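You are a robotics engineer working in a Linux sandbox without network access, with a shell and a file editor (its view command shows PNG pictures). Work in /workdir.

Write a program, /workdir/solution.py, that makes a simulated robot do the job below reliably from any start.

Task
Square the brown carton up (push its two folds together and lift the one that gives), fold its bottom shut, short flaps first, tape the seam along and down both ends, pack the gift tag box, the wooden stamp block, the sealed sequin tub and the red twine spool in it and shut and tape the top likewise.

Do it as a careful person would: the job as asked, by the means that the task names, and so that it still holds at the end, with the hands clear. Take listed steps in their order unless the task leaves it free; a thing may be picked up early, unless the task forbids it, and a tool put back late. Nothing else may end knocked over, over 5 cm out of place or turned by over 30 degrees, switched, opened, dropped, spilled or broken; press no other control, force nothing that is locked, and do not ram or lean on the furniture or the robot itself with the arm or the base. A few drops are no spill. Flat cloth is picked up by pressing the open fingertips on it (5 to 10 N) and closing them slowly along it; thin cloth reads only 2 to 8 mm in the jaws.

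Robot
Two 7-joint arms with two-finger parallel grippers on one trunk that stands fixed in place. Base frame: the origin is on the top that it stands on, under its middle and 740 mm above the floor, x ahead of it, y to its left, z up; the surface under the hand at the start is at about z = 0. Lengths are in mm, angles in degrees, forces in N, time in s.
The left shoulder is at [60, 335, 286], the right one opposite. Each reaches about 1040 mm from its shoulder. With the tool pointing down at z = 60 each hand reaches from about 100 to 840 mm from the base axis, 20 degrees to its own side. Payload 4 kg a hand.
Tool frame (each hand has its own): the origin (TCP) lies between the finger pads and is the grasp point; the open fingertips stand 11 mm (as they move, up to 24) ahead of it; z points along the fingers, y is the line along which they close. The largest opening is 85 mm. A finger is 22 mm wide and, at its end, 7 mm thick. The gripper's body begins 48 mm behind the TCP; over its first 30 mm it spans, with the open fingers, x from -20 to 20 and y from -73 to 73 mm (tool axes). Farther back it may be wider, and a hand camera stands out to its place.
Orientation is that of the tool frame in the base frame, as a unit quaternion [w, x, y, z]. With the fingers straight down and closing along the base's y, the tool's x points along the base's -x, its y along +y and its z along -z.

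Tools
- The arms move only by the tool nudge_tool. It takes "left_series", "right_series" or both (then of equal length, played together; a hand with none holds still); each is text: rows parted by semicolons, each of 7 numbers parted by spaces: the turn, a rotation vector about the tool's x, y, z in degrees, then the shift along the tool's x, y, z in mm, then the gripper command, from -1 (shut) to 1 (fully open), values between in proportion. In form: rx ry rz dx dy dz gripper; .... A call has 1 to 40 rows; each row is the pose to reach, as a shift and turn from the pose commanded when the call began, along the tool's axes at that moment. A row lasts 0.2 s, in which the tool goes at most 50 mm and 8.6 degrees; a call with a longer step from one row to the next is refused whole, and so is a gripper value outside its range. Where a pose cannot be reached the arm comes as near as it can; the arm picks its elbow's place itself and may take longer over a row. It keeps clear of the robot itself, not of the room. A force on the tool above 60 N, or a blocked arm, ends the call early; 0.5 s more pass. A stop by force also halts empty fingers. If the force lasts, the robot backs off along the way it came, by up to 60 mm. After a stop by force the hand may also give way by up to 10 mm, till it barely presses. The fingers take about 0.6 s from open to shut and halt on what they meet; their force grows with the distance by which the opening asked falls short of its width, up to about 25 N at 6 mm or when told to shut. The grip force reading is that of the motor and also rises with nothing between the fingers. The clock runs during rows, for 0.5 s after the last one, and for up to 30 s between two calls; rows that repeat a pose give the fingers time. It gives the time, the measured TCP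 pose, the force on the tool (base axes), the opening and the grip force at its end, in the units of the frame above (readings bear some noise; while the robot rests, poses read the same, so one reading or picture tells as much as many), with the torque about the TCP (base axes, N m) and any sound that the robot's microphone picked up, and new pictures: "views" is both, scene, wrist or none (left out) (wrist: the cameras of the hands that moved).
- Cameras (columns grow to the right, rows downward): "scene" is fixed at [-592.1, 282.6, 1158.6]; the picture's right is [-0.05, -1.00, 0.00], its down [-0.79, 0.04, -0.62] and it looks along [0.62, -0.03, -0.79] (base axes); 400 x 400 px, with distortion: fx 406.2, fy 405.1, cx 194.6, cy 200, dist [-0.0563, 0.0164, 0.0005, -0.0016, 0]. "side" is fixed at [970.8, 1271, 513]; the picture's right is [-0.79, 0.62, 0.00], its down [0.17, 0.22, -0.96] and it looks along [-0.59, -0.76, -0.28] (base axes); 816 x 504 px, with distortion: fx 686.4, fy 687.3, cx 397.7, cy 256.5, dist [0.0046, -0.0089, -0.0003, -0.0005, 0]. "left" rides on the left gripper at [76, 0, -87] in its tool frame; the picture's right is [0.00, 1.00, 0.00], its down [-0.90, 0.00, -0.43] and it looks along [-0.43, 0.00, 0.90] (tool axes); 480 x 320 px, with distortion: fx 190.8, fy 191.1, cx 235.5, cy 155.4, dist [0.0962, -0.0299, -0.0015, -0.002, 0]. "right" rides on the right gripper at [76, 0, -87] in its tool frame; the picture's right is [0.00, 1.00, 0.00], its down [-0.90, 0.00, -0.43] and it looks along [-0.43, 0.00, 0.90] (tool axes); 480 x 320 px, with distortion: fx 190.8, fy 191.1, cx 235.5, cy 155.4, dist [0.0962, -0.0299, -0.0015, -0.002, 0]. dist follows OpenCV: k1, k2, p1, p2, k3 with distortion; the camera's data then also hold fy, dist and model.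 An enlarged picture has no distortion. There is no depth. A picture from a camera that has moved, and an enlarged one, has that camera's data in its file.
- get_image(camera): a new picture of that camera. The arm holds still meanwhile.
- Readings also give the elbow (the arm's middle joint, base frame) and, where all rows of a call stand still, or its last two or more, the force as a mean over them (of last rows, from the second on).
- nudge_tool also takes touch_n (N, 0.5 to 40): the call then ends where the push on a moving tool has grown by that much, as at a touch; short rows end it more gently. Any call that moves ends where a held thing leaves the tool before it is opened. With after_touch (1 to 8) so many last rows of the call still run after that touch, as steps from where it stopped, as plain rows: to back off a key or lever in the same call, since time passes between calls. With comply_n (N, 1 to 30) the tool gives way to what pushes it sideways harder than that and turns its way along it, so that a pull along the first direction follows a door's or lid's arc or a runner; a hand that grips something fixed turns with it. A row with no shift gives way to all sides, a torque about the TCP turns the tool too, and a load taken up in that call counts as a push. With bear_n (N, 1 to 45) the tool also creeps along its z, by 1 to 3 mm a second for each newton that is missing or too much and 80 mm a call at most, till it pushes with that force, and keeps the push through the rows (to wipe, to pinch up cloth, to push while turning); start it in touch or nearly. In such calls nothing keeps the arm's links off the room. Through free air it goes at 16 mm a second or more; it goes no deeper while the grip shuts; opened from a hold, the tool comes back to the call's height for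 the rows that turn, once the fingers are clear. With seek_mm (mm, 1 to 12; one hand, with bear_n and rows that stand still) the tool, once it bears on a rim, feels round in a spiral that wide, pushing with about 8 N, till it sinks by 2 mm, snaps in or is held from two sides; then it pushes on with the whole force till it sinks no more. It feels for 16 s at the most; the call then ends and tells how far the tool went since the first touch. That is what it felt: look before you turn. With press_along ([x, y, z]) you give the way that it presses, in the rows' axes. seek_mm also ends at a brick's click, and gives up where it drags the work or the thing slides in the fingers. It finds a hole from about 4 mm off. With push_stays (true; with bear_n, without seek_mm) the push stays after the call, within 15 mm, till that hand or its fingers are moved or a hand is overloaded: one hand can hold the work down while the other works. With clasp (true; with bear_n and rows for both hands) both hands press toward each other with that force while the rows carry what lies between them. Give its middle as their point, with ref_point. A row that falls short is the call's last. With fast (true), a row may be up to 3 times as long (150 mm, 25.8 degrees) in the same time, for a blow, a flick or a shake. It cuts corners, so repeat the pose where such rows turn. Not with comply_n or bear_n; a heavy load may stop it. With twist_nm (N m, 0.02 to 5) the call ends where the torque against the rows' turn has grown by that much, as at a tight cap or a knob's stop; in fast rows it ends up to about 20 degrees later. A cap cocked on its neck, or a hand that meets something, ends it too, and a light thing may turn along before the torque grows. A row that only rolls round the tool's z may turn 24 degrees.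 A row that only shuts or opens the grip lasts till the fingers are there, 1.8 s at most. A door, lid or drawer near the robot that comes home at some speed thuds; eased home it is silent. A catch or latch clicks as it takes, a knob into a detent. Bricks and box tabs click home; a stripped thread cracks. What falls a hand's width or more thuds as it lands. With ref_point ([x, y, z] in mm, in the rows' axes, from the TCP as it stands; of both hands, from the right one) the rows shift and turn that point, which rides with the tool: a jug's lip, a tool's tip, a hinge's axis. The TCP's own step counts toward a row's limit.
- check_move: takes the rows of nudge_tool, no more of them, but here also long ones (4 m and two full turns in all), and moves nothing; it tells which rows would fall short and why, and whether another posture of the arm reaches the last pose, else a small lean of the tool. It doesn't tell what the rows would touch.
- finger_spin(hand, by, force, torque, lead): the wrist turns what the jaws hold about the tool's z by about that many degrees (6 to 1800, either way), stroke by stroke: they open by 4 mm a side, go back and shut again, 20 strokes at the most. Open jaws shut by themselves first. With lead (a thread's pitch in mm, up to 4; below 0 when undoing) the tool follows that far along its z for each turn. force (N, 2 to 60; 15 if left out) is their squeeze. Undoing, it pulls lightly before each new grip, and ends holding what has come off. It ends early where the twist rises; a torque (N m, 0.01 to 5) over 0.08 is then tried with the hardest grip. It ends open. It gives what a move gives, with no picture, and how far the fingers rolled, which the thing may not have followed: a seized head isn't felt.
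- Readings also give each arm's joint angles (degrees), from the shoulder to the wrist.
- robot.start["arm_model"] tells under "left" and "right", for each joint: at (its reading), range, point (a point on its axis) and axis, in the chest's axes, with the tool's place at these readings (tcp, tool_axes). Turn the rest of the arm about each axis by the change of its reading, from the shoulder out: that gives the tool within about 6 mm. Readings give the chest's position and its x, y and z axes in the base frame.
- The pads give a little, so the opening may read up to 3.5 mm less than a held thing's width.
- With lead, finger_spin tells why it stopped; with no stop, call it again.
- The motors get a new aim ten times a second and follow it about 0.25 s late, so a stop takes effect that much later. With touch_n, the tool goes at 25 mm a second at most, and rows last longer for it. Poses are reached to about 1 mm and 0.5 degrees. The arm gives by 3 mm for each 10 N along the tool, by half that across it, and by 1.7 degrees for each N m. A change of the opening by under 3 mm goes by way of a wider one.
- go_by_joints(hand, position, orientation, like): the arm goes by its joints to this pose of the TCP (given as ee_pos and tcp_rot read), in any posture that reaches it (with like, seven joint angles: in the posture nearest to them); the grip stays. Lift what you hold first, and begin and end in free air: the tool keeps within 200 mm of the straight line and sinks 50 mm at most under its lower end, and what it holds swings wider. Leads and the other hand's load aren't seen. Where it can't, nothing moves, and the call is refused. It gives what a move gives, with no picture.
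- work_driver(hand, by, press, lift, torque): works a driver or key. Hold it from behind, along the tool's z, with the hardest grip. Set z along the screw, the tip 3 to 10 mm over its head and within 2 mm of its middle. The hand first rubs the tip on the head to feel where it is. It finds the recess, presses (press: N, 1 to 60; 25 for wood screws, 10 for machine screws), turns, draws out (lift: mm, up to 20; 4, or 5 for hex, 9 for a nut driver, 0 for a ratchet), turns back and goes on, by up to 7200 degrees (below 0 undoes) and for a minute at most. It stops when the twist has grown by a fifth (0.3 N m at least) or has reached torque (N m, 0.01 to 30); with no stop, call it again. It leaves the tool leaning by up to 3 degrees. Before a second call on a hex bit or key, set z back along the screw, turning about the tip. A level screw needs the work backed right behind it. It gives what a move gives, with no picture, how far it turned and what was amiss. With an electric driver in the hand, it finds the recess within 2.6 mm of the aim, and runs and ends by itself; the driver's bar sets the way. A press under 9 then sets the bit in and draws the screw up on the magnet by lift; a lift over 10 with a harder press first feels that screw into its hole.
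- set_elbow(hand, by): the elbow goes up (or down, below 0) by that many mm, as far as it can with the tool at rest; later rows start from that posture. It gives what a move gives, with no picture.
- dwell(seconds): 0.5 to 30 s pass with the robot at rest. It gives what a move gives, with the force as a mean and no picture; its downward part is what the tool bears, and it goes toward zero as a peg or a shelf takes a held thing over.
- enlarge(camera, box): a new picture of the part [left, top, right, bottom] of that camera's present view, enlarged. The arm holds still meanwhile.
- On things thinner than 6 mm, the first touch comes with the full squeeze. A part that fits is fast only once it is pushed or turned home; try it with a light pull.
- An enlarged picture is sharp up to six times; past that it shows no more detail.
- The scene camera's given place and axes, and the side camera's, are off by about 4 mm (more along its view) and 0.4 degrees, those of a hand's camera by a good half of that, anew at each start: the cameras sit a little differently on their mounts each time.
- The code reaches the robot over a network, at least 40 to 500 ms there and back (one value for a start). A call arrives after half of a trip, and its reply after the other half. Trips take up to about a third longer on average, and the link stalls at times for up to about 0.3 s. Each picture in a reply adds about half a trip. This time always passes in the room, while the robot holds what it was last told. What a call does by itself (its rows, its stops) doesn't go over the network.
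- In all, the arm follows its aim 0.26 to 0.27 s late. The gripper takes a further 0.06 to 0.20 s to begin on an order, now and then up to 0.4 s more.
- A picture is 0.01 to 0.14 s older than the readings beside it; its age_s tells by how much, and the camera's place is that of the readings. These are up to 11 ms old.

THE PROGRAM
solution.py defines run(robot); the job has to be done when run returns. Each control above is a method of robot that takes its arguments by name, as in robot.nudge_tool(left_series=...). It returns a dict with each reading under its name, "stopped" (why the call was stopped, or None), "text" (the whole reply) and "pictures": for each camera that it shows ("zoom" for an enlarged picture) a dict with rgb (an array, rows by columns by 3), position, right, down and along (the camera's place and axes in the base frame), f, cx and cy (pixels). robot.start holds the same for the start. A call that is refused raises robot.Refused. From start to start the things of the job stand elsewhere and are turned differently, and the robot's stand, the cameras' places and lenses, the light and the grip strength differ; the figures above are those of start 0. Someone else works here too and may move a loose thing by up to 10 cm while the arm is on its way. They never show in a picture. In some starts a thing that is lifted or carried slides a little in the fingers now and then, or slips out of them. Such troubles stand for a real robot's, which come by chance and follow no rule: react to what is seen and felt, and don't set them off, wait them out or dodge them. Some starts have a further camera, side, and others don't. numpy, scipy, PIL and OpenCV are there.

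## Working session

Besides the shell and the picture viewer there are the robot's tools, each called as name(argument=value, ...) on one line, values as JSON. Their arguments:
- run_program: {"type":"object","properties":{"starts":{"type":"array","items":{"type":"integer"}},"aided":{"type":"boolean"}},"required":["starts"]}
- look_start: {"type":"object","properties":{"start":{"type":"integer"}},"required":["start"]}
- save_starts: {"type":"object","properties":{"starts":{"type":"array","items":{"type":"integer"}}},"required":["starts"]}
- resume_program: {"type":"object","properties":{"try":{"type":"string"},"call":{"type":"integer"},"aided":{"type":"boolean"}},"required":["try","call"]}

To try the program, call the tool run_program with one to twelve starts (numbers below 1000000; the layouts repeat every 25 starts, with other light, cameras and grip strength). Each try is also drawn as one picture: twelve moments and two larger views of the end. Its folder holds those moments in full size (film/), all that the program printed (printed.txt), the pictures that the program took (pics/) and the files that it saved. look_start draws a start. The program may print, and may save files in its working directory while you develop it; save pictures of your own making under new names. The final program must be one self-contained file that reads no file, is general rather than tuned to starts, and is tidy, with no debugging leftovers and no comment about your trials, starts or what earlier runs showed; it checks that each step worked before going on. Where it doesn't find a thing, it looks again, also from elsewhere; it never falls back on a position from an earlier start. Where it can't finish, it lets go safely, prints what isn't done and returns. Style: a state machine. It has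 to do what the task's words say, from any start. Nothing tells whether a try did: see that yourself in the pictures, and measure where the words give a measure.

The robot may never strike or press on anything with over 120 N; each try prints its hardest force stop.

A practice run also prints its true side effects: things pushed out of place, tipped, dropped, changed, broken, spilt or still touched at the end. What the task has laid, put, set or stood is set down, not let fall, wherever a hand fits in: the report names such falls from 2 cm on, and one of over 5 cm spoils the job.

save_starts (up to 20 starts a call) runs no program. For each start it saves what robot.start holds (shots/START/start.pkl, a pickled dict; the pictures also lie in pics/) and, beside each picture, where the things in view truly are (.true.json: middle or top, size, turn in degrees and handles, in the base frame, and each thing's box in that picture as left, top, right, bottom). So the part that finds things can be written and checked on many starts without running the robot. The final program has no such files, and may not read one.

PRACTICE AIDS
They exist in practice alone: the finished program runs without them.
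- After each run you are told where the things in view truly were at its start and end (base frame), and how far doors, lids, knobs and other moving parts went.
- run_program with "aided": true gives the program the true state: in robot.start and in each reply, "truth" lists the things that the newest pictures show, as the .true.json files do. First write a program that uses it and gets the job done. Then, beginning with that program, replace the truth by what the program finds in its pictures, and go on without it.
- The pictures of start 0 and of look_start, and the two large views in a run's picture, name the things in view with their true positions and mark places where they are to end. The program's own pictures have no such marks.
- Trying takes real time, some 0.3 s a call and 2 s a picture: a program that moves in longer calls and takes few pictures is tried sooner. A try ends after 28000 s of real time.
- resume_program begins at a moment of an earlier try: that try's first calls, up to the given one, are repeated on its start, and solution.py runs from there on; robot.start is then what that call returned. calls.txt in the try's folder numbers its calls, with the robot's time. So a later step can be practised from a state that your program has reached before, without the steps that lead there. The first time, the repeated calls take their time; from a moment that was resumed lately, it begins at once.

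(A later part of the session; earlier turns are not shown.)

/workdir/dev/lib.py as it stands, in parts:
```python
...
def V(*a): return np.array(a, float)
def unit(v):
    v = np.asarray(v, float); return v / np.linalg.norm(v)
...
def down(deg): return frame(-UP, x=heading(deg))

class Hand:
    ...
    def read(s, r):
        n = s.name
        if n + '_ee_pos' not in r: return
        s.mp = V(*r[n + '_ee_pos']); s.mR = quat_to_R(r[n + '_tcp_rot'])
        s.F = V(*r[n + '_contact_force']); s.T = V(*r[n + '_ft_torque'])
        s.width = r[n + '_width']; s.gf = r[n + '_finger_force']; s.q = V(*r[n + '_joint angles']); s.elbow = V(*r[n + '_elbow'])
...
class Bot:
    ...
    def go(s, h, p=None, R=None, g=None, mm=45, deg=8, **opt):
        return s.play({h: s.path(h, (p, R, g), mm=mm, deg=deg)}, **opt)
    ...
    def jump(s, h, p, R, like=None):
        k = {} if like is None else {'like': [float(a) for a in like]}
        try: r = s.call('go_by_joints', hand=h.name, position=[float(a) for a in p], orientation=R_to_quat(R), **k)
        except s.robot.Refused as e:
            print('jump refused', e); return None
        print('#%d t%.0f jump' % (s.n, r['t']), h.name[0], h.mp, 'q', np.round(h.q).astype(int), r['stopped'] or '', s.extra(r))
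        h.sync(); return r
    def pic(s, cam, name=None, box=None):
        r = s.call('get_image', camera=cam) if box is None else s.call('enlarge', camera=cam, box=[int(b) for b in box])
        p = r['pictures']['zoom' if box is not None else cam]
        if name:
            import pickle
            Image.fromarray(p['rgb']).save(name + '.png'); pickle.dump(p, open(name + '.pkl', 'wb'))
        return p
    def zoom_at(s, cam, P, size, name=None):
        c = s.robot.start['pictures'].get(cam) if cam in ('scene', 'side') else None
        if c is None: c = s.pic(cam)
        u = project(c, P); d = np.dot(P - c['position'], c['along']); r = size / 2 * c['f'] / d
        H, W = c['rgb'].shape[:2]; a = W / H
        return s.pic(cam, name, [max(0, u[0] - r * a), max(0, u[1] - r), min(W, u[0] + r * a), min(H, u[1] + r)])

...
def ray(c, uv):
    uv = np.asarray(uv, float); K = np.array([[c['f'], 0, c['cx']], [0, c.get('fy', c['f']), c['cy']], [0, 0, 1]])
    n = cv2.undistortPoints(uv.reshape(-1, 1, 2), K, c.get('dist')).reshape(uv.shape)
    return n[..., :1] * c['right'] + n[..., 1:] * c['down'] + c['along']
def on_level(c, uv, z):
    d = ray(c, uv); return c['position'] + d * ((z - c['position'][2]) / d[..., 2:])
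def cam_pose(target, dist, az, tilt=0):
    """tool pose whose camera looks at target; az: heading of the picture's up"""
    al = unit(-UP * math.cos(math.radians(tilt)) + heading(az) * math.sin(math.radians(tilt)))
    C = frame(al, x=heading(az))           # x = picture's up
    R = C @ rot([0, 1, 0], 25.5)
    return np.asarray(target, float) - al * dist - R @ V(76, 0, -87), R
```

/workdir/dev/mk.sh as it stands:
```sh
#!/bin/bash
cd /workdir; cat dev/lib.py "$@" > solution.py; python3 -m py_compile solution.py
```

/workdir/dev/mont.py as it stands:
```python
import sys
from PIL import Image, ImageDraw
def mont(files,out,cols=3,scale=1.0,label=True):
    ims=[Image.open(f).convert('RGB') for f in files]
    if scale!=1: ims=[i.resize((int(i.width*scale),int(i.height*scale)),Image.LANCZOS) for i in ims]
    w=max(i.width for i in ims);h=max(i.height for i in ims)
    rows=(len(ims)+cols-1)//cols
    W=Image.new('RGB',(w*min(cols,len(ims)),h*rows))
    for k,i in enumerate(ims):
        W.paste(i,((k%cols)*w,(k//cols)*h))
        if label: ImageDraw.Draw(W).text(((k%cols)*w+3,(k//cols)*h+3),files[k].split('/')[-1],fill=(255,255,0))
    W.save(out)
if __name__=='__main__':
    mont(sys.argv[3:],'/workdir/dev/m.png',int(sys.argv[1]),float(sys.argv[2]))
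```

run_program(starts=[3], aided=true)

```text
start 3: the program crashed; ended at 11 s after 14 calls; force stops 0; side effects: none; picture: runs/007_start3/film.png
truly, at the start (base frame, mm): brown carton middle [113.0, 198.0, 2.0], turned -135.0 degrees; gift tag box middle [264.0, 372.0, 20.0], turned 107.0 degrees; brown carton inside top [82.0, 230.0, 79.0], turned -135.0 degrees; wooden stamp block middle [440.0, 370.0, 16.0], turned 100.0 degrees; sealed sequin tub middle [412.0, 459.0, 29.0], turned 104.0 degrees; red twine spool middle [344.0, 402.0, 34.0], turned -76.0 degrees; carton leaflet middle [325.0, -14.0, 133.0], turned -135.0 degrees; order tray middle [351.0, 394.0, 5.0], turned 104.0 degrees
truly, at the end (base frame, mm): brown carton middle [113.0, 198.0, 2.0], turned -135.0 degrees; gift tag box middle [264.0, 372.0, 20.0], turned 107.0 degrees; brown carton inside top [82.0, 230.0, 79.0], turned -135.0 degrees; wooden stamp block middle [440.0, 370.0, 16.0], turned 100.0 degrees; sealed sequin tub middle [412.0, 459.0, 29.0], turned 104.0 degrees; red twine spool middle [344.0, 402.0, 34.0], turned -76.0 degrees; order tray middle [351.0, 394.0, 5.0], turned 104.0 degrees; brown carton left wall middle [138.0, 223.0, 8.0], turned to 2.0 degrees (shut 90.0, open 0.0); brown carton left top flap middle [198.0, 163.0, 8.0], turned to 0.0 degrees (shut 90.0, open 0.0); brown carton left bottom flap middle [78.0, 283.0, 8.0], turned to 0.0 degrees (shut 90.0, open 0.0); brown carton front top flap middle [176.0, 135.0, 2.0], turned to 0.0 degrees (shut 90.0, open 0.0); brown carton front bottom flap middle [50.0, 261.0, 2.0], turned to 0.0 degrees (shut 90.0, open 0.0); carton leaflet middle [325.0, -14.0, 133.0], turned -135.0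 degrees; brown carton back wall middle [7.0, 92.0, 11.0], turned to 178.0 degrees (shut 90.0, open 0.0); brown carton back top flap middle [70.0, 29.0, 11.0], turned to 0.0 degrees (shut 90.0, open 0.0); brown carton back bottom flap middle [-56.0, 155.0, 11.0], turned to 0.0 degrees (shut 90.0, open 0.0)
truly, parts that move: brown carton left wall turns from 90 (shut) to 0 (open) degrees: 2 at the start, 2 to 2 on the way, 2 at the end; brown carton left top flap turns from 90 (shut) to 0 (open) degrees: 0 at the start, 0 to 0 on the way, 0 at the end; brown carton left bottom flap turns from 90 (shut) to 0 (open) degrees: 0 at the start, 0 to 0 on the way, 0 at the end; brown carton front top flap turns from 90 (shut) to 0 (open) degrees: 0 at the start, 0 to 0 on the way, 0 at the end; brown carton front bottom flap turns from 90 (shut) to 0 (open) degrees: 0 at the start, 0 to 0 on the way, 0 at the end; brown carton back wall turns from 90 (shut) to 0 (open) degrees: 178 at the start, 178 to 178 on the way, 178 at the end; brown carton back top flap turns from 90 (shut) to 0 (open) degrees: 0 at the start, 0 to 0 on the way, 0 at the end; brown carton back bottom flap turns from 90 (shut) to 0 (open) degrees: 0 at the start, 0 to 0 on the way, 0 at the end
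#1 t1 l [402.1 399.8 379.6] err 2.1/0.3 F [1.1 0.5 0.4] w 85.1 q [   8    4   21   89   -1   87 -166]  
#2 t4 l [400.1 399.4 379.9] err 0.6/0.1 F [-0.3 -0.9 -0.3] w 85.1 q [  55   29  106   90  -28   98 -176]  
#3 t5 l [402.2 402.3 394.4] err 78.9/86.8 F [0.4 0.4 0.4] w 85.1 q [  26   31   82   75  -30  118 -176]  left hand out of reach, approached as far as the arm can: row 3 (row 3: joint 6, 7 at its end (1 is at the shoulder); short by 5.0 mm and 4.0 degrees)
#5 t8 l [268.5 318.6 163.4] err 1.0/0.4 F [-0.1 -0.5  0.5] w 85.1 q [  -2   68   38  100  -28  117 -156]  
#9 t9 r [ 330.  -249.5  320.8] err 0.9/0.3 F [-0.7  0.3  0.1] w 85.1 q [ -93  -36  -63  106  -32   92 -146]  
#10 t11 r [ 200.  -200.6  321.2] err 1.3/0.3 F [0.5 0.8 0.5] w 85.1 q [ -61  -43  -41  116  -27   98 -156]  
[ -89.1 -121.9  209.5] [[-0.6  0.7 -0.4]
 [ 0.6  0.7  0.4]
 [ 0.6  0.  -0.8]]
jump refused it found no way there; nothing moved
Traceback (most recent call last):
  File "solution.py", line 143, in run
    b.zoom_at('right',V(-134,-77,29),330,'g2')
    ~~~~~~~~~^^^^^^^^^^^^^^^^^^^^^^^^^^^^^^^^^
  File "solution.py", line 105, in zoom_at
    return s.pic(cam, name, [max(0, u[0] - r * a), max(0, u[1] - r), min(W, u[0] + r * a), min(H, u[1] + r)])
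           ~~~~~^^^^^^^^^^^^^^^^^^^^^^^^^^^^^^^^^^^^^^^^^^^^^^^^^^^^^^^^^^^^^^^^^^^^^^^^^^^^^^^^^^^^^^^^^^^^^
  File "solution.py", line 94, in pic
    r = s.call('get_image', camera=cam) if box is None else s.call('enlarge', camera=cam, box=[int(b) for b in box])
                                                            ~~~~~~^^^^^^^^^^^^^^^^^^^^^^^^^^^^^^^^^^^^^^^^^^^^^^^^^^
  File "solution.py", line 54, in call
    return s.note(getattr(s.robot, name)(**k))
                  ~~~~~~~~~~~~~~~~~~~~~~^^^^^
Refused: -38 is not a number from 0 to 320
```

```bash
cd /workdir; python3 dev/mont.py 2 1.6 runs/006_start3/w1.png runs/007_start3/w3.png runs/007_start3/w4.png runs/007_start3/g1.png; python3 -c "
from PIL import Image
W=Image.new('RGB',(1632,1512))
for k,i in enumerate([1,3,5,6,7,23]):
    W.paste(Image.open(f'shots/{i}/pics/000_side.png'),((k%2)*816,(k//2)*504))
W.save('dev/m2.png')
"
```

```text
(no output)
```

View /workdir/dev/m.png

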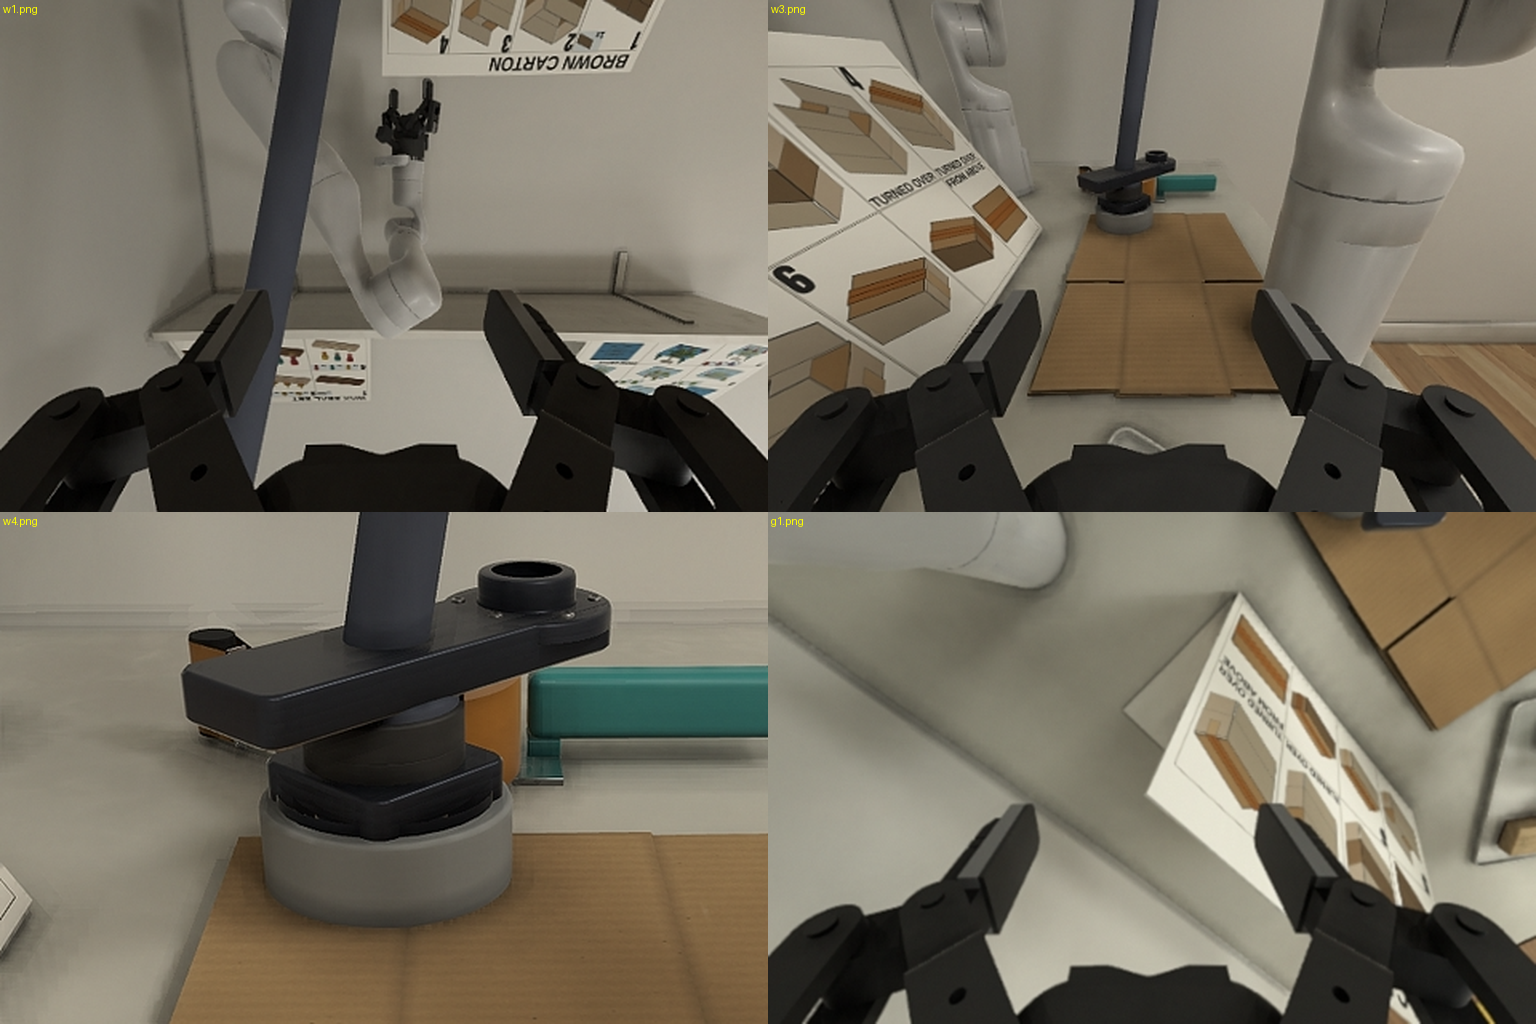

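View /workdir/dev/m2.png

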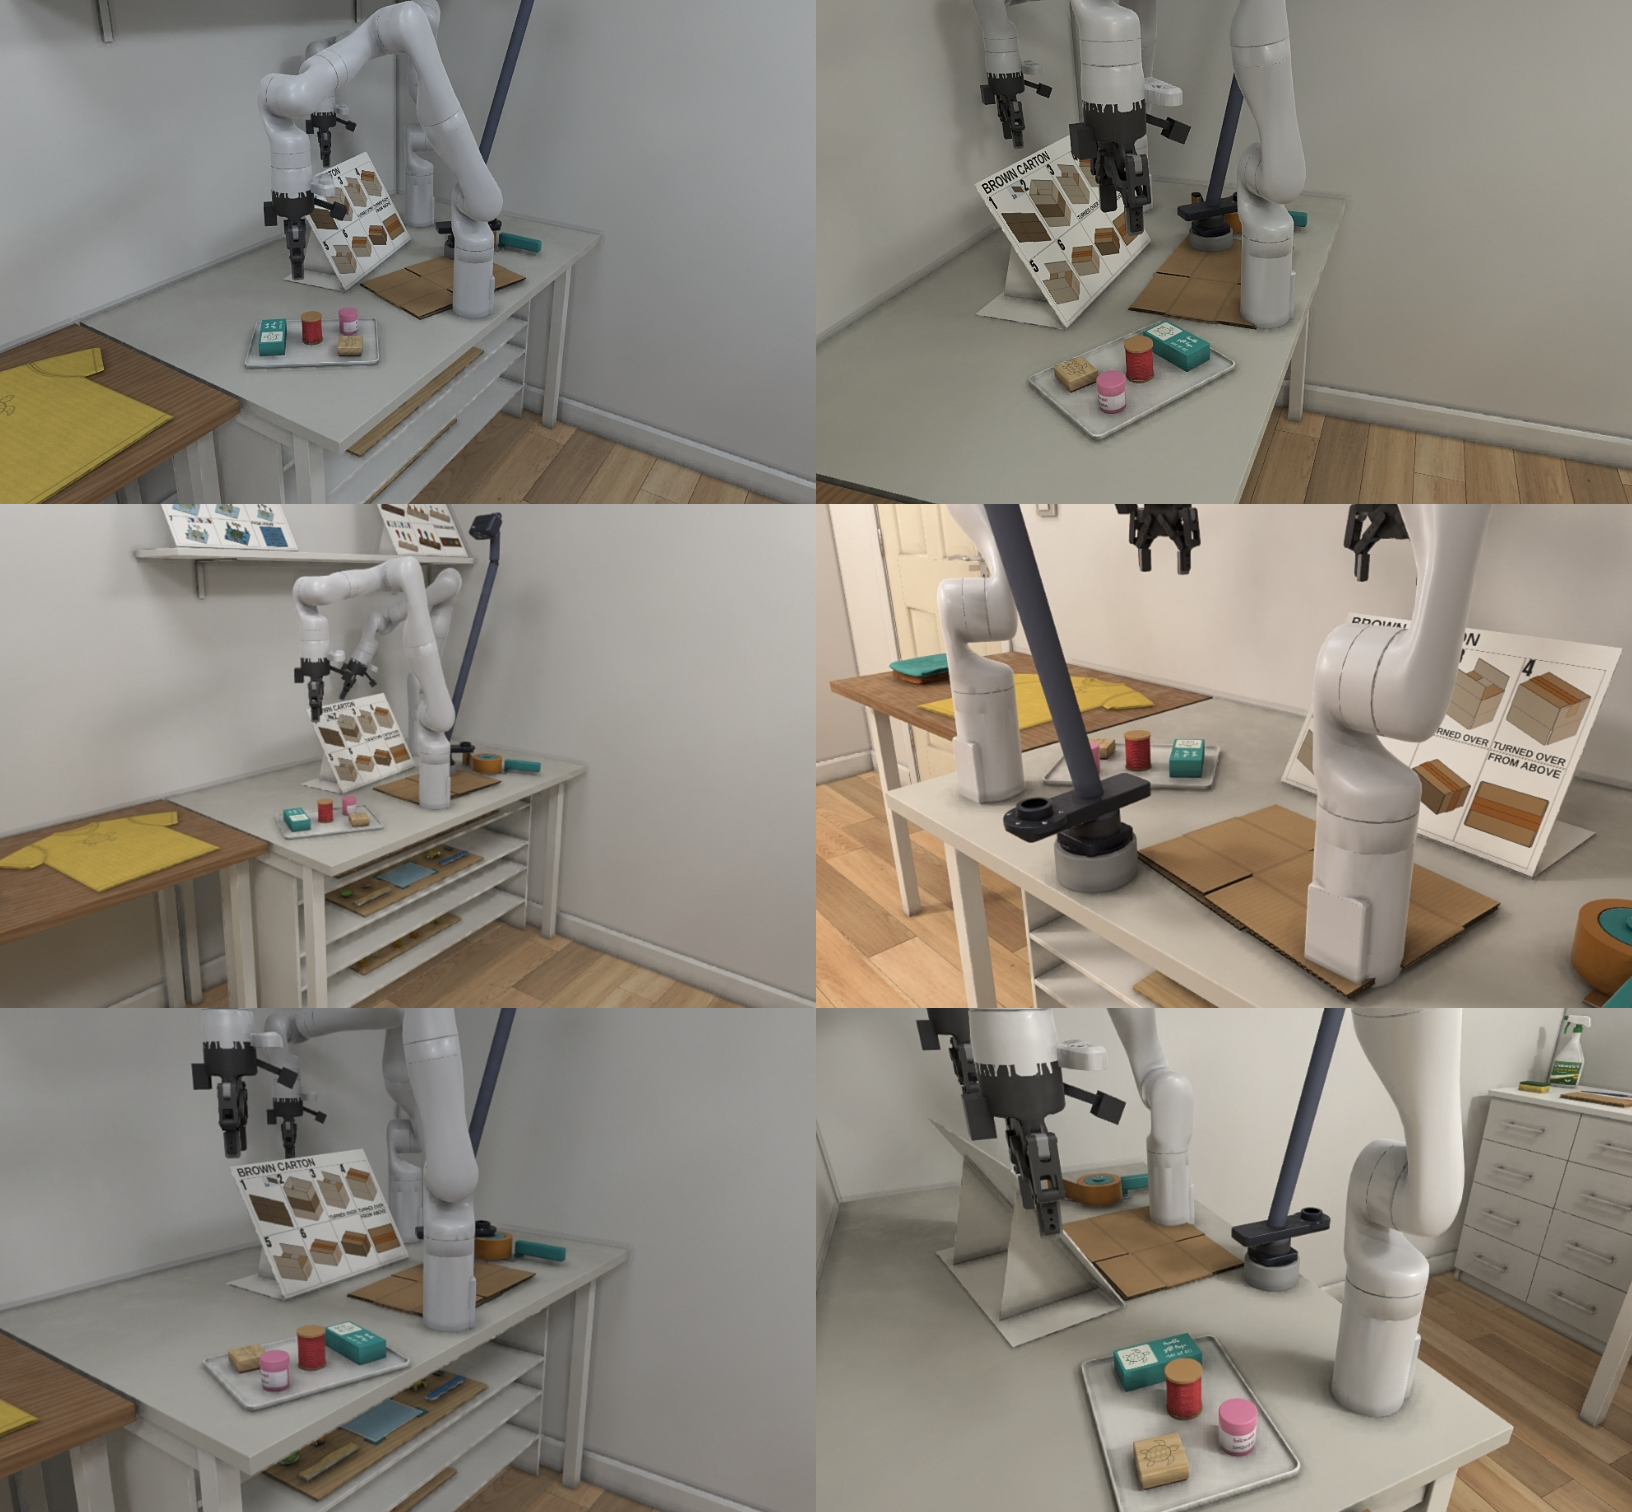

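```bash
cd /workdir; cat >> dev/lib.py <<'E'

class Chain:
    def __init__(s, start, name):
        m = start['arm_model'][name]; c = V(*start['chest position'])
        s.q0 = V(*m['at']); s.lim = np.array(m['range']); s.pt = np.array(m['point']) + c
        s.ax = np.array([unit(a) for a in m['axis']]); s.tcp = V(*m['tcp']) + c
        U, _, W = np.linalg.svd(np.array(m['tool_axes']).T); s.R0 = U @ W
        s.K = np.array([[[0, -a[2], a[1]], [a[2], 0, -a[0]], [-a[1], a[0], 0]] for a in s.ax]); s.K2 = s.K @ s.K
    def fk(s, q):
        th = np.radians(q - s.q0); Rs = np.eye(3) + np.sin(th)[:, None, None] * s.K + (1 - np.cos(th))[:, None, None] * s.K2
        R = np.eye(3); t = np.zeros(3); P = np.empty((7, 3)); A = np.empty((7, 3))
        for i in range(7):
            P[i] = R @ s.pt[i] + t; A[i] = R @ s.ax[i]
            R = R @ Rs[i]; t = P[i] - R @ s.pt[i]
        return R @ s.tcp + t, R @ s.R0, P, A
    def ik(s, p, R, q, iters=40, margin=2.):
        q = q.copy(); lo = s.lim[:, 0] + margin; hi = s.lim[:, 1] - margin
        for _ in range(iters):
            p1, R1, P, A = s.fk(q)
            e = np.r_[(p - p1) / 300, Rot.from_matrix(R @ R1.T).as_rotvec()]
            if np.abs(e).max() < 1e-3: return q, True
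            J = np.r_[np.cross(A, p1 - P).T / 300, A.T]
            d = J.T @ np.linalg.solve(J @ J.T + 1e-3 * np.eye(6), e)
            free = ~(((q <= lo) & (d < 0)) | ((q >= hi) & (d > 0)))
            if not free.all():
                J = J * free; d = J.T @ np.linalg.solve(J @ J.T + 1e-3 * np.eye(6), e)
            d = np.degrees(d); d *= min(1, 25 / max(np.abs(d).max(), 1e-9))
            q = np.clip(q + d, lo, hi)
        return q, False
    def solutions(s, p, R, n=40, seed=0):
        rng = np.random.default_rng(seed); out = []
        for _ in range(n):
            q, ok = s.ik(p, R, rng.uniform(s.lim[:, 0], s.lim[:, 1]) * .8)
            if ok: out.append(q)
        return out
E
cat > dev/t.py <<'E'
exec(open('dev/lib.py').read())
import pickle
st=pickle.load(open('shots/3/start.pkl','rb'))
L=Chain(st,'left');Rr=Chain(st,'right')
print(L.fk(V(119,42,122,116,-30,114,-168))[:2]); print(L.fk(np.zeros(7))); print(Rr.fk(np.zeros(7)))
for az in (45,90,135,180,-135,-90):
  for tilt in (0,20):
    p,R = cam_pose(V(-134,-77,29), 300, az, tilt)
    S=Rr.solutions(p,R)
    print(az,tilt,p,len(S),[ (np.round(q).astype(int).tolist(),np.round(Rr.fk(q)[2][3]).tolist()) for q in sorted(S,key=lambda q:np.abs(q-V(-61,-43,-41,116,-27,98,-156)).max())[:1]])
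# room geometry
def tri(obs):
    A=np.zeros((3,3));b=np.zeros(3)
    for c,uv in obs:
        d=unit(ray(c,uv)); M=np.eye(3)-np.outer(d,d); A+=M;b+=M@c['position']
    return np.linalg.solve(A,b)
def uv(p): return V((p[0]+p[1])/2**.5,(p[0]-p[1])/2**.5,p[2])
S={i:pickle.load(open(f'shots/{i}/start.pkl','rb'))['pictures'] for i in range(25)}
for i,pts in ((1,[(341,445),(601,235),(82,325)]),(5,[(328,364),(585,265),(178,300)]),(7,[(248,445),(628,240)])):
    print(i,[uv(on_level(S[i]['side'],p,0)) for p in pts])
print([on_level(S[6]['side'],p,0) for p in [(70,289),(500,500)]],[on_level(S[23]['side'],p,0) for p in [(696,420),(25,203),(0,240)]])
w1=pickle.load(open('runs/006_start3/w1.pkl','rb'))
print('shelf', uv(tri([(w1,(150/1.6,334/1.6)),(S[5]['side'],(471,58))])), 'bracket',uv(tri([(w1,(623/1.6,250/1.6)),(S[5]['side'],(202,94)),(S[1]['side'],(108,40))])))
E
python3 dev/t.py
```

```text
(array([114.3, 126.2, 308.1]), array([[-0.9, -0. , -0.4],
       [-0. ,  1. , -0. ],
       [ 0.4, -0. , -0.9]]))
(array([  60.1,  328.7, 1330.4]), array([[-1.,  0.,  0.],
       [-0., -1.,  0.],
       [ 0.,  0.,  1.]]), array([[  60. ,  330. ,  157.5],
       [  60. ,  335.4,  285.8],
       [  60. ,  341.7,  496.2],
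       [  60. ,  335.3,  706.6],
       [  60. ,  329. ,  915. ],
       [  60. ,  328.9, 1020.9],
       [  60.1,  328.7, 1188.4]]), array([[ 0.,  0., -1.],
       [-0.,  1.,  0.],
       [ 0.,  0.,  1.],
       [-0.,  1., -0.],
       [ 0.,  0.,  1.],
       [-0.,  1., -0.],
       [ 0.,  0.,  1.]]))
(array([  59.9, -328.5, 1330.4]), array([[-1.,  0., -0.],
       [-0., -1.,  0.],
       [-0.,  0.,  1.]]), array([[  60. , -330. ,  157.5],
       [  60. , -335.4,  285.8],
       [  60. , -341.7,  496.3],
       [  60. , -335.4,  706.6],
       [  60. , -329. ,  914.9],
       [  59.9, -328.7, 1020.9],
       [  59.9, -328.5, 1188.4]]), array([[ 0.,  0.,  1.],
       [-0.,  1.,  0.],
       [ 0., -0., -1.],
       [-0.,  1., -0.],
       [ 0., -0., -1.],
       [-0.,  1., -0.],
       [ 0., -0., -1.]]))
45 0 [-156.   -99.   217.8] 28 [([28, -32, -101, 115, -6, 57, -83], [-133.0, -447.0, 641.0])]
45 20 [-200.3 -143.3  195.7] 27 [([38, -55, -101, 107, -10, 66, -93], [-208.0, -555.0, 521.0])]
90 0 [-134.  -108.1  217.8] 27 [([-84, -62, 55, 136, 59, 113, -149], [12.0, 37.0, 487.0])]
90 20 [-134.  -170.8  195.7] 0 []
135 0 [-112.   -99.   217.8] 27 [([-101, -74, 32, 142, 59, 111, -96], [130.0, 68.0, 403.0])]
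135 20 [ -67.7 -143.3  195.7] 0 []
180 0 [-102.9  -77.   217.8] 29 [([-111, -92, 29, 130, 59, 112, -29], [204.0, 65.0, 277.0])]
180 20 [-40.2 -77.  195.7] 27 [([-63, -51, -89, 132, -52, 111, -172], [-102.0, -41.0, 545.0])]
-135 0 [-112.   -55.   217.8] 27 [([56, 34, -68, 108, -173, -64, -80], [195.0, -144.0, 638.0])]
-135 20 [-67.7 -10.7 195.7] 21 [([51, 55, -66, 96, -172, -77, -71], [285.0, -71.0, 529.0])]
-90 0 [-134.   -45.9  217.8] 30 [([-24, -57, -89, 93, -45, 112, -151], [-271.0, -195.0, 508.0])]
-90 20 [-134.    16.8  195.7] 24 [([91, 57, -41, 67, -173, -105, -39], [64.0, 19.0, 521.0])]
1 [array([ 854.5, -265.6,    0. ]), array([-446.8, -262.2,    0. ]), array([855.9, 518.3,   0. ])]
5 [array([ 824.8, -316.4,    0. ]), array([-414.9, -340. ,    0. ]), array([816., 393.,   0.])]
7 [array([ 804.1, -255.5,    0. ]), array([-485.7, -256. ,    0. ])]
[array([-58. , 459.9,   0. ]), array([ -19.6, -334.8,   -0. ])] [array([-52.8, 456.2,   0. ]), array([ 739.7, -771.6,    0. ]), array([ 767.8, -547.9,    0. ])]
shelf [-410.6  226.7  726.3] bracket [639.5 520.7 616.2]
```

```bash
cd /workdir; cat > dev/e1.py <<'E'
def run(robot):
    b = Bot(robot)
    t=b.truth.get('teal tape gun'); print(t)
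    if t:
        P=V(*t['centre'])
        b.zoom_at('scene',P,340,'g1')
    b.go(b.L, V(400,400,380))
    p,R = cam_pose(V(-134,-77,29), 330, -90, 0)
    b.go(b.R, V(330,-250,320))
    b.go(b.R, V(200,-200,320))
    b.jump(b.R,p,R,like=[-24, -57, -89, 93, -45, 112, -151])
    b.pic('right','g2')
    t=b.truth.get('teal tape gun'); print(t)
    b.zoom_at('right',V(*t['centre']),300,'g3')
E
dev/mk.sh dev/e1.py; python3 - <<'E'
import json,glob
for i in range(25):
    for f in glob.glob(f'/workdir/shots/{i}/pics/*.true.json'):
        T=[t for t in json.load(open(f))['things'] if 'gun' in t['name']]
        if T: print(i,f[-16:],T)
E
```

```text
(no output)
```

run_program(starts=[3], aided=true)

```text
start 3: the program crashed; ended at 5 s after 7 calls; force stops 0; side effects: none; picture: runs/008_start3/film.png
truly, at the start (base frame, mm): brown carton middle [113.0, 198.0, 2.0], turned -135.0 degrees; gift tag box middle [264.0, 372.0, 20.0], turned 107.0 degrees; brown carton inside top [82.0, 230.0, 79.0], turned -135.0 degrees; wooden stamp block middle [440.0, 370.0, 16.0], turned 100.0 degrees; sealed sequin tub middle [412.0, 459.0, 29.0], turned 104.0 degrees; red twine spool middle [344.0, 402.0, 34.0], turned -76.0 degrees; carton leaflet middle [325.0, -14.0, 133.0], turned -135.0 degrees; order tray middle [351.0, 394.0, 5.0], turned 104.0 degrees
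truly, at the end (base frame, mm): brown carton middle [113.0, 198.0, 2.0], turned -135.0 degrees; gift tag box middle [264.0, 372.0, 20.0], turned 107.0 degrees; brown carton inside top [82.0, 230.0, 79.0], turned -135.0 degrees; wooden stamp block middle [440.0, 370.0, 16.0], turned 100.0 degrees; sealed sequin tub middle [412.0, 459.0, 29.0], turned 104.0 degrees; red twine spool middle [344.0, 402.0, 34.0], turned -76.0 degrees; carton leaflet middle [325.0, -14.0, 133.0], turned -135.0 degrees; order tray middle [351.0, 394.0, 5.0], turned 104.0 degrees; brown carton back top flap middle [70.0, 29.0, 11.0], turned to 0.0 degrees (shut 90.0, open 0.0); teal tape gun middle [-134.0, -77.0, 29.0], turned -45.0 degrees
truly, parts that move: brown carton back top flap turns from 90 (shut) to 0 (open) degrees: 0 at the start, 0 to 0 on the way, 0 at the end
None
#1 t1 l [402.1 399.8 379.6] err 2.1/0.3 F [1.1 0.5 0.4] w 85.1 q [   8    4   21   89   -1   87 -166]  
#2 t2 r [ 328.  -250.5  320.9] err 2.2/0.4 F [-0.2  0.  -0.3] w 85.1 q [ -93  -36  -63  106  -32   92 -146]  
#3 t4 r [ 198.8 -199.7  319.8] err 1.3/0.4 F [ 0.8 -0.3 -0.6] w 85.1 q [ -74  -52  -37  117  -30  107 -140]  
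jump refused it found no way there; nothing moved
{'name': 'teal tape gun', 'centre': [-134.0, -77.0, 29.0], 'size': [307.0, 125.0, 58.0], 'yaw': -45.0, 'tilt': 0, 'foot_top_z': [0.0, 58.0], 'handles': [[-213.0, -23.0, 29.0]]}
Traceback (most recent call last):
  File "solution.py", line 174, in run
    b.zoom_at('right',V(*t['centre']),300,'g3')
    ~~~~~~~~~^^^^^^^^^^^^^^^^^^^^^^^^^^^^^^^^^^
  File "solution.py", line 105, in zoom_at
    return s.pic(cam, name, [max(0, u[0] - r * a), max(0, u[1] - r), min(W, u[0] + r * a), min(H, u[1] + r)])
           ~~~~~^^^^^^^^^^^^^^^^^^^^^^^^^^^^^^^^^^^^^^^^^^^^^^^^^^^^^^^^^^^^^^^^^^^^^^^^^^^^^^^^^^^^^^^^^^^^^
  File "solution.py", line 94, in pic
    r = s.call('get_image', camera=cam) if box is None else s.call('enlarge', camera=cam, box=[int(b) for b in box])
                                                            ~~~~~~^^^^^^^^^^^^^^^^^^^^^^^^^^^^^^^^^^^^^^^^^^^^^^^^^^
  File "solution.py", line 54, in call
    return s.note(getattr(s.robot, name)(**k))
                  ~~~~~~~~~~~~~~~~~~~~~~^^^^^
Refused: -49 is not a number from 0 to 320
```

```bash
cd /workdir; cat > dev/e1.py <<'E'
def run(robot):
    b = Bot(robot)
    P=V(-134,-77,29)
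    if b.truth['brown carton']['centre'][1]<0: P=V(200,-560,29)
    for cam in ('scene','side'):
        try: b.zoom_at(cam,P,340,'g_'+cam)
        except Exception as e: print(e)
    print(b.truth.get('teal tape gun'))
E
dev/mk.sh dev/e1.py
```

```text
(no output)
```

run_program(starts=[4,11,0], aided=true)

```text
start 4: the program ran to its end; ended at 1 s after 2 calls; force stops 0; side effects: none; picture: runs/009_start4/film.png
truly, at the start (base frame, mm): brown carton middle [118.0, 186.0, 2.0], turned -123.0 degrees; gift tag box middle [426.0, 335.0, 20.0], turned -138.0 degrees; brown carton inside top [80.0, 210.0, 79.0], turned -123.0 degrees; wooden stamp block middle [354.0, 496.0, 16.0], turned -145.0 degrees; sealed sequin tub middle [285.0, 433.0, 29.0], turned -141.0 degrees; red twine spool middle [365.0, 395.0, 34.0], turned 39.0 degrees; carton leaflet middle [277.0, -33.0, 133.0], turned -124.0 degrees; order tray middle [370.0, 405.0, 5.0], turned -141.0 degrees; brown carton back top flap middle [110.0, 12.0, 11.0], turned to 0.0 degrees (shut 90.0, open 0.0); brown carton right top flap middle [88.0, -15.0, 4.0], turned to -0.0 degrees (shut 90.0, open 0.0)
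truly, at the end (base frame, mm): brown carton middle [118.0, 186.0, 2.0], turned -123.0 degrees; gift tag box middle [426.0, 335.0, 20.0], turned -138.0 degrees; brown carton inside top [80.0, 210.0, 79.0], turned -123.0 degrees; wooden stamp block middle [354.0, 496.0, 16.0], turned -145.0 degrees; sealed sequin tub middle [285.0, 433.0, 29.0], turned -141.0 degrees; red twine spool middle [365.0, 395.0, 34.0], turned 39.0 degrees; carton leaflet middle [277.0, -33.0, 133.0], turned -124.0 degrees; order tray middle [370.0, 405.0, 5.0], turned -141.0 degrees; brown carton back top flap middle [110.0, 12.0, 11.0], turned to 0.0 degrees (shut 90.0, open 0.0); brown carton right top flap middle [88.0, -15.0, 4.0], turned to -0.0 degrees (shut 90.0, open 0.0)
truly, parts that move: brown carton back top flap turns from 90 (shut) to 0 (open) degrees: 0 at the start, 0 to 0 on the way, 0 at the end; brown carton right top flap turns from 90 (shut) to 0 (open) degrees: -0 at the start, -0 to -0 on the way, -0 at the end
None

start 11: the program ran to its end; ended at 0 s after 2 calls; force stops 0; side effects: none; picture: runs/009_start11/film.png
truly, at the start (base frame, mm): brown carton middle [158.0, 187.0, 2.0], turned -120.0 degrees; gift tag box middle [540.0, 281.0, 20.0], turned -148.0 degrees; brown carton inside top [119.0, 209.0, 79.0], turned -120.0 degrees; wooden stamp block middle [498.0, 452.0, 16.0], turned -155.0 degrees; sealed sequin tub middle [419.0, 403.0, 29.0], turned -151.0 degrees; red twine spool middle [491.0, 351.0, 34.0], turned 29.0 degrees; carton leaflet middle [315.0, -55.0, 133.0], turned -134.0 degrees; brown carton back top flap middle [161.0, 13.0, 11.0], turned to -0.0 degrees (shut 90.0, open 0.0); order tray middle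 [497.0, 360.0, 5.0], turned -151.0 degrees
truly, at the end (base frame, mm): brown carton middle [158.0, 187.0, 2.0], turned -120.0 degrees; gift tag box middle [540.0, 281.0, 20.0], turned -148.0 degrees; brown carton inside top [119.0, 209.0, 79.0], turned -120.0 degrees; wooden stamp block middle [498.0, 452.0, 16.0], turned -155.0 degrees; sealed sequin tub middle [419.0, 403.0, 29.0], turned -151.0 degrees; red twine spool middle [491.0, 351.0, 34.0], turned 29.0 degrees; carton leaflet middle [315.0, -55.0, 133.0], turned -134.0 degrees; brown carton back top flap middle [161.0, 13.0, 11.0], turned to -0.0 degrees (shut 90.0, open 0.0); order tray middle [497.0, 360.0, 5.0], turned -151.0 degrees
truly, parts that move: brown carton back top flap turns from 90 (shut) to 0 (open) degrees: -0 at the start, -0 to -0 on the way, -0 at the end
None

start 0: the program ran to its end; ended at 0 s after 2 calls; force stops 0; side effects: none; picture: runs/009_start0/film.png
truly, at the start (base frame, mm): brown carton middle [171.0, 193.0, 2.0], turned -127.0 degrees; gift tag box middle [254.0, 456.0, 20.0], turned 63.0 degrees; brown carton inside top [135.0, 219.0, 79.0], turned -127.0 degrees; wooden stamp block middle [378.0, 331.0, 16.0], turned 56.0 degrees; sealed sequin tub middle [421.0, 414.0, 29.0], turned 60.0 degrees; red twine spool middle [332.0, 421.0, 34.0], turned -120.0 degrees; carton leaflet middle [384.0, -11.0, 133.0], turned -144.0 degrees; order tray middle [332.0, 410.0, 5.0], turned 60.0 degrees; brown carton back top flap middle [151.0, 19.0, 11.0], turned to 0.0 degrees (shut 90.0, open 0.0)
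truly, at the end (base frame, mm): brown carton middle [171.0, 193.0, 2.0], turned -127.0 degrees; gift tag box middle [254.0, 456.0, 20.0], turned 63.0 degrees; brown carton inside top [135.0, 219.0, 79.0], turned -127.0 degrees; wooden stamp block middle [378.0, 331.0, 16.0], turned 56.0 degrees; sealed sequin tub middle [421.0, 414.0, 29.0], turned 60.0 degrees; red twine spool middle [332.0, 421.0, 34.0], turned -120.0 degrees; carton leaflet middle [384.0, -11.0, 133.0], turned -144.0 degrees; order tray middle [332.0, 410.0, 5.0], turned 60.0 degrees; brown carton back top flap middle [151.0, 19.0, 11.0], turned to 0.0 degrees (shut 90.0, open 0.0)
truly, parts that move: brown carton back top flap turns from 90 (shut) to 0 (open) degrees: 0 at the start, 0 to 0 on the way, 0 at the end
None
```

```bash
cd /workdir; python3 dev/mont.py 3 1.3 runs/009_start{4,11,0}/g_scene.png
```

```text
(no output)
```

View /workdir/dev/m.png

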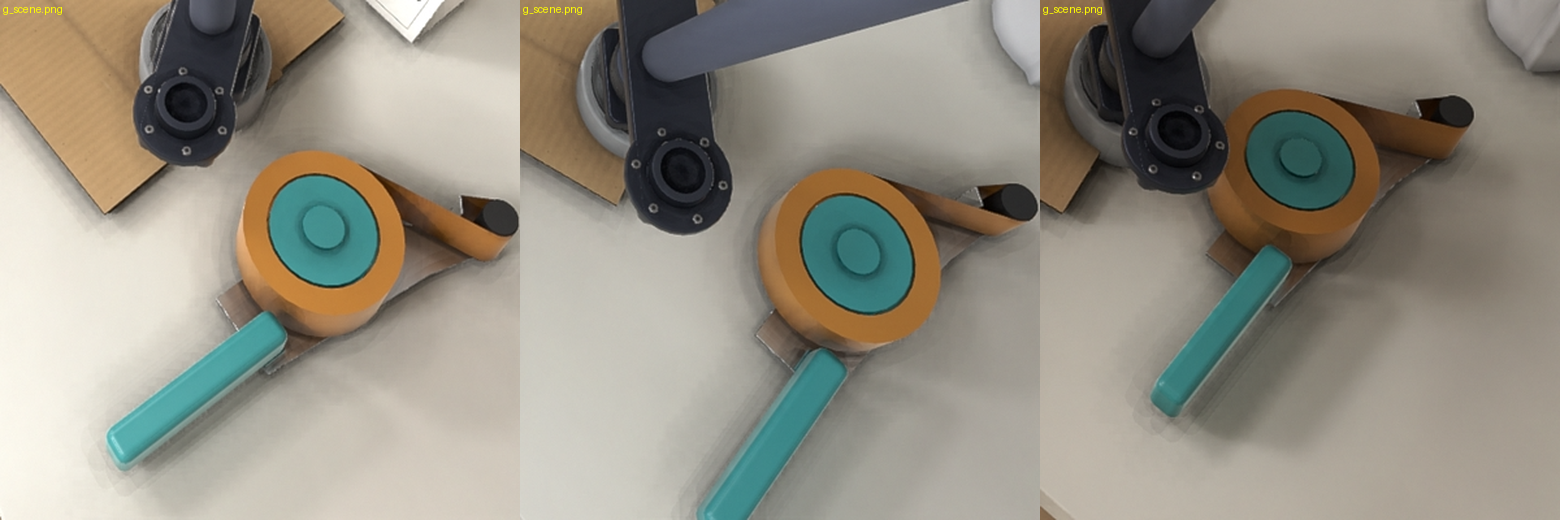

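```bash
cd /workdir; cat > dev/e1.py <<'E'
def run(robot):
    b = Bot(robot)
    b.go(b.R, V(330,-250,320))
    b.go(b.R, V(200,-200,300))
    b.go(b.R, V(80,-150,260),down(150))
    b.go(b.R, V(-20,-150,220),down(140))
    N=V(-20,-175,29)
    b.pic('right','g0')
    p,R = cam_pose(V(-110,-110,29), 300, 135, 0)
    b.go(b.R,p,R)
    b.pic('right','g1')
    b.zoom_at('right',V(-134,-77,29),280,'g2')
    b.zoom_at('right',N,110,'g3')
    b.go(b.R, V(-60,-150,200),down(135))
    b.go(b.R, V(-100,-120,120),down(135))
    b.pic('right','g4')
    b.zoom_at('right',N,110,'g5')
E
dev/mk.sh dev/e1.py; sed -i 's/return s.pic(cam, name, \[max(0, u\[0\] - r \* a), max(0, u\[1\] - r), min(W, u\[0\] + r \* a), min(H, u\[1\] + r)\])/r = min(r, H \/ 2); u = np.clip(u, [r * a, r], [W - r * a, H - r])\n        return s.pic(cam, name, [u[0] - r * a, u[1] - r, u[0] + r * a, u[1] + r])/' dev/lib.py; dev/mk.sh dev/e1.py
```

```text
(no output)
```

run_program(starts=[3])

```text
start 3: the program ran to its end; ended at 9 s after 16 calls; force stops 0; side effects: none; picture: runs/010_start3/film.png
truly, at the start (base frame, mm): brown carton middle [113.0, 198.0, 2.0], turned -135.0 degrees; gift tag box middle [264.0, 372.0, 20.0], turned 107.0 degrees; brown carton inside top [82.0, 230.0, 79.0], turned -135.0 degrees; wooden stamp block middle [440.0, 370.0, 16.0], turned 100.0 degrees; sealed sequin tub middle [412.0, 459.0, 29.0], turned 104.0 degrees; red twine spool middle [344.0, 402.0, 34.0], turned -76.0 degrees; carton leaflet middle [325.0, -14.0, 133.0], turned -135.0 degrees; order tray middle [351.0, 394.0, 5.0], turned 104.0 degrees
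truly, at the end (base frame, mm): brown carton middle [113.0, 198.0, 2.0], turned -135.0 degrees; gift tag box middle [264.0, 372.0, 20.0], turned 107.0 degrees; brown carton inside top [82.0, 230.0, 79.0], turned -135.0 degrees; wooden stamp block middle [440.0, 370.0, 16.0], turned 100.0 degrees; sealed sequin tub middle [412.0, 459.0, 29.0], turned 104.0 degrees; red twine spool middle [344.0, 402.0, 34.0], turned -76.0 degrees; carton leaflet middle [325.0, -14.0, 133.0], turned -135.0 degrees; order tray middle [351.0, 394.0, 5.0], turned 104.0 degrees; brown carton back top flap middle [70.0, 29.0, 11.0], turned to 0.0 degrees (shut 90.0, open 0.0); teal tape gun middle [-134.0, -77.0, 29.0], turned -45.0 degrees; brown carton back wall middle [7.0, 92.0, 11.0], turned to 178.0 degrees (shut 90.0, open 0.0); brown carton front top flap middle [176.0, 135.0, 2.0], turned to 0.0 degrees (shut 90.0, open 0.0); brown carton left top flap middle [198.0, 163.0, 8.0], turned to 0.0 degrees (shut 90.0, open 0.0)
truly, parts that move: brown carton back top flap turns from 90 (shut) to 0 (open) degrees: 0 at the start, 0 to 0 on the way, 0 at the end; brown carton front top flap turns from 90 (shut) to 0 (open) degrees: 0 at the start, 0 to 0 on the way, 0 at the end; brown carton back wall turns from 90 (shut) to 0 (open) degrees: 178 at the start, 178 to 178 on the way, 178 at the end; brown carton left top flap turns from 90 (shut) to 0 (open) degrees: 0 at the start, 0 to 0 on the way, 0 at the end
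#1 t1 r [ 330.5 -249.   318.3] err 2.0/0.4 F [1.5 0.1 0.4] w 85.1 q [ -93  -36  -63  106  -32   91 -146]  
#2 t3 r [ 199.3 -200.1  300.3] err 0.8/0.4 F [-0.4 -0.2  0. ] w 85.1 q [ -60  -43  -43  120  -28   94 -157]  
#3 t4 r [ 142.3 -177.8  280.6] err 71.3/15.8 F [ 0.6  0.4 -0.2] w 85.1 q [ -50  -51  -39  124  -29   98 -175]  right hand out of reach, approached as far as the arm can: row 3 (row 3: the arm would meet the robot's body; short by 38.0 mm and 8.0 degrees)
#4 t5 r [ 141.6 -178.3  280.6] err 174.9/25.3 F [ 0.7 -0.4 -0.7] w 85.1 q [ -50  -51  -38  124  -29   98 -176]  right hand out of reach, approached as far as the arm can: row 1 (row 1: the arm would meet the robot's body; short by 42.0 mm and 6.0 degrees)
#6 t6 r [ 140.3 -177.4  279.5] err 240.8/39.5 F [-0.1  0.4 -0.3] w 85.1 q [ -50  -51  -38  125  -29   98 -176]  right hand out of reach, approached as far as the arm can: row 1 (row 1: the arm would meet the robot's body; short by 39.0 mm and 6.0 degrees)
#12 t8 r [ 140.3 -177.4  279.5] err 217.2/30.3 F [-0.5 -0.7  0.1] w 85.1 q [ -50  -51  -38  125  -29   98 -176]  right hand out of reach, approached as far as the arm can: row 1 (row 1: the arm would meet the robot's body; short by 43.0 mm and 6.0 degrees)
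#13 t8 r [ 140.3 -177.4  279.5] err 294.1/30.3 F [-0.2 -0.6  0.1] w 85.1 q [ -50  -51  -38  125  -29   98 -176]  right hand out of reach, approached as far as the arm can: row 1 (row 1: the arm would meet the robot's body; short by 43.0 mm and 4.0 degrees)
```

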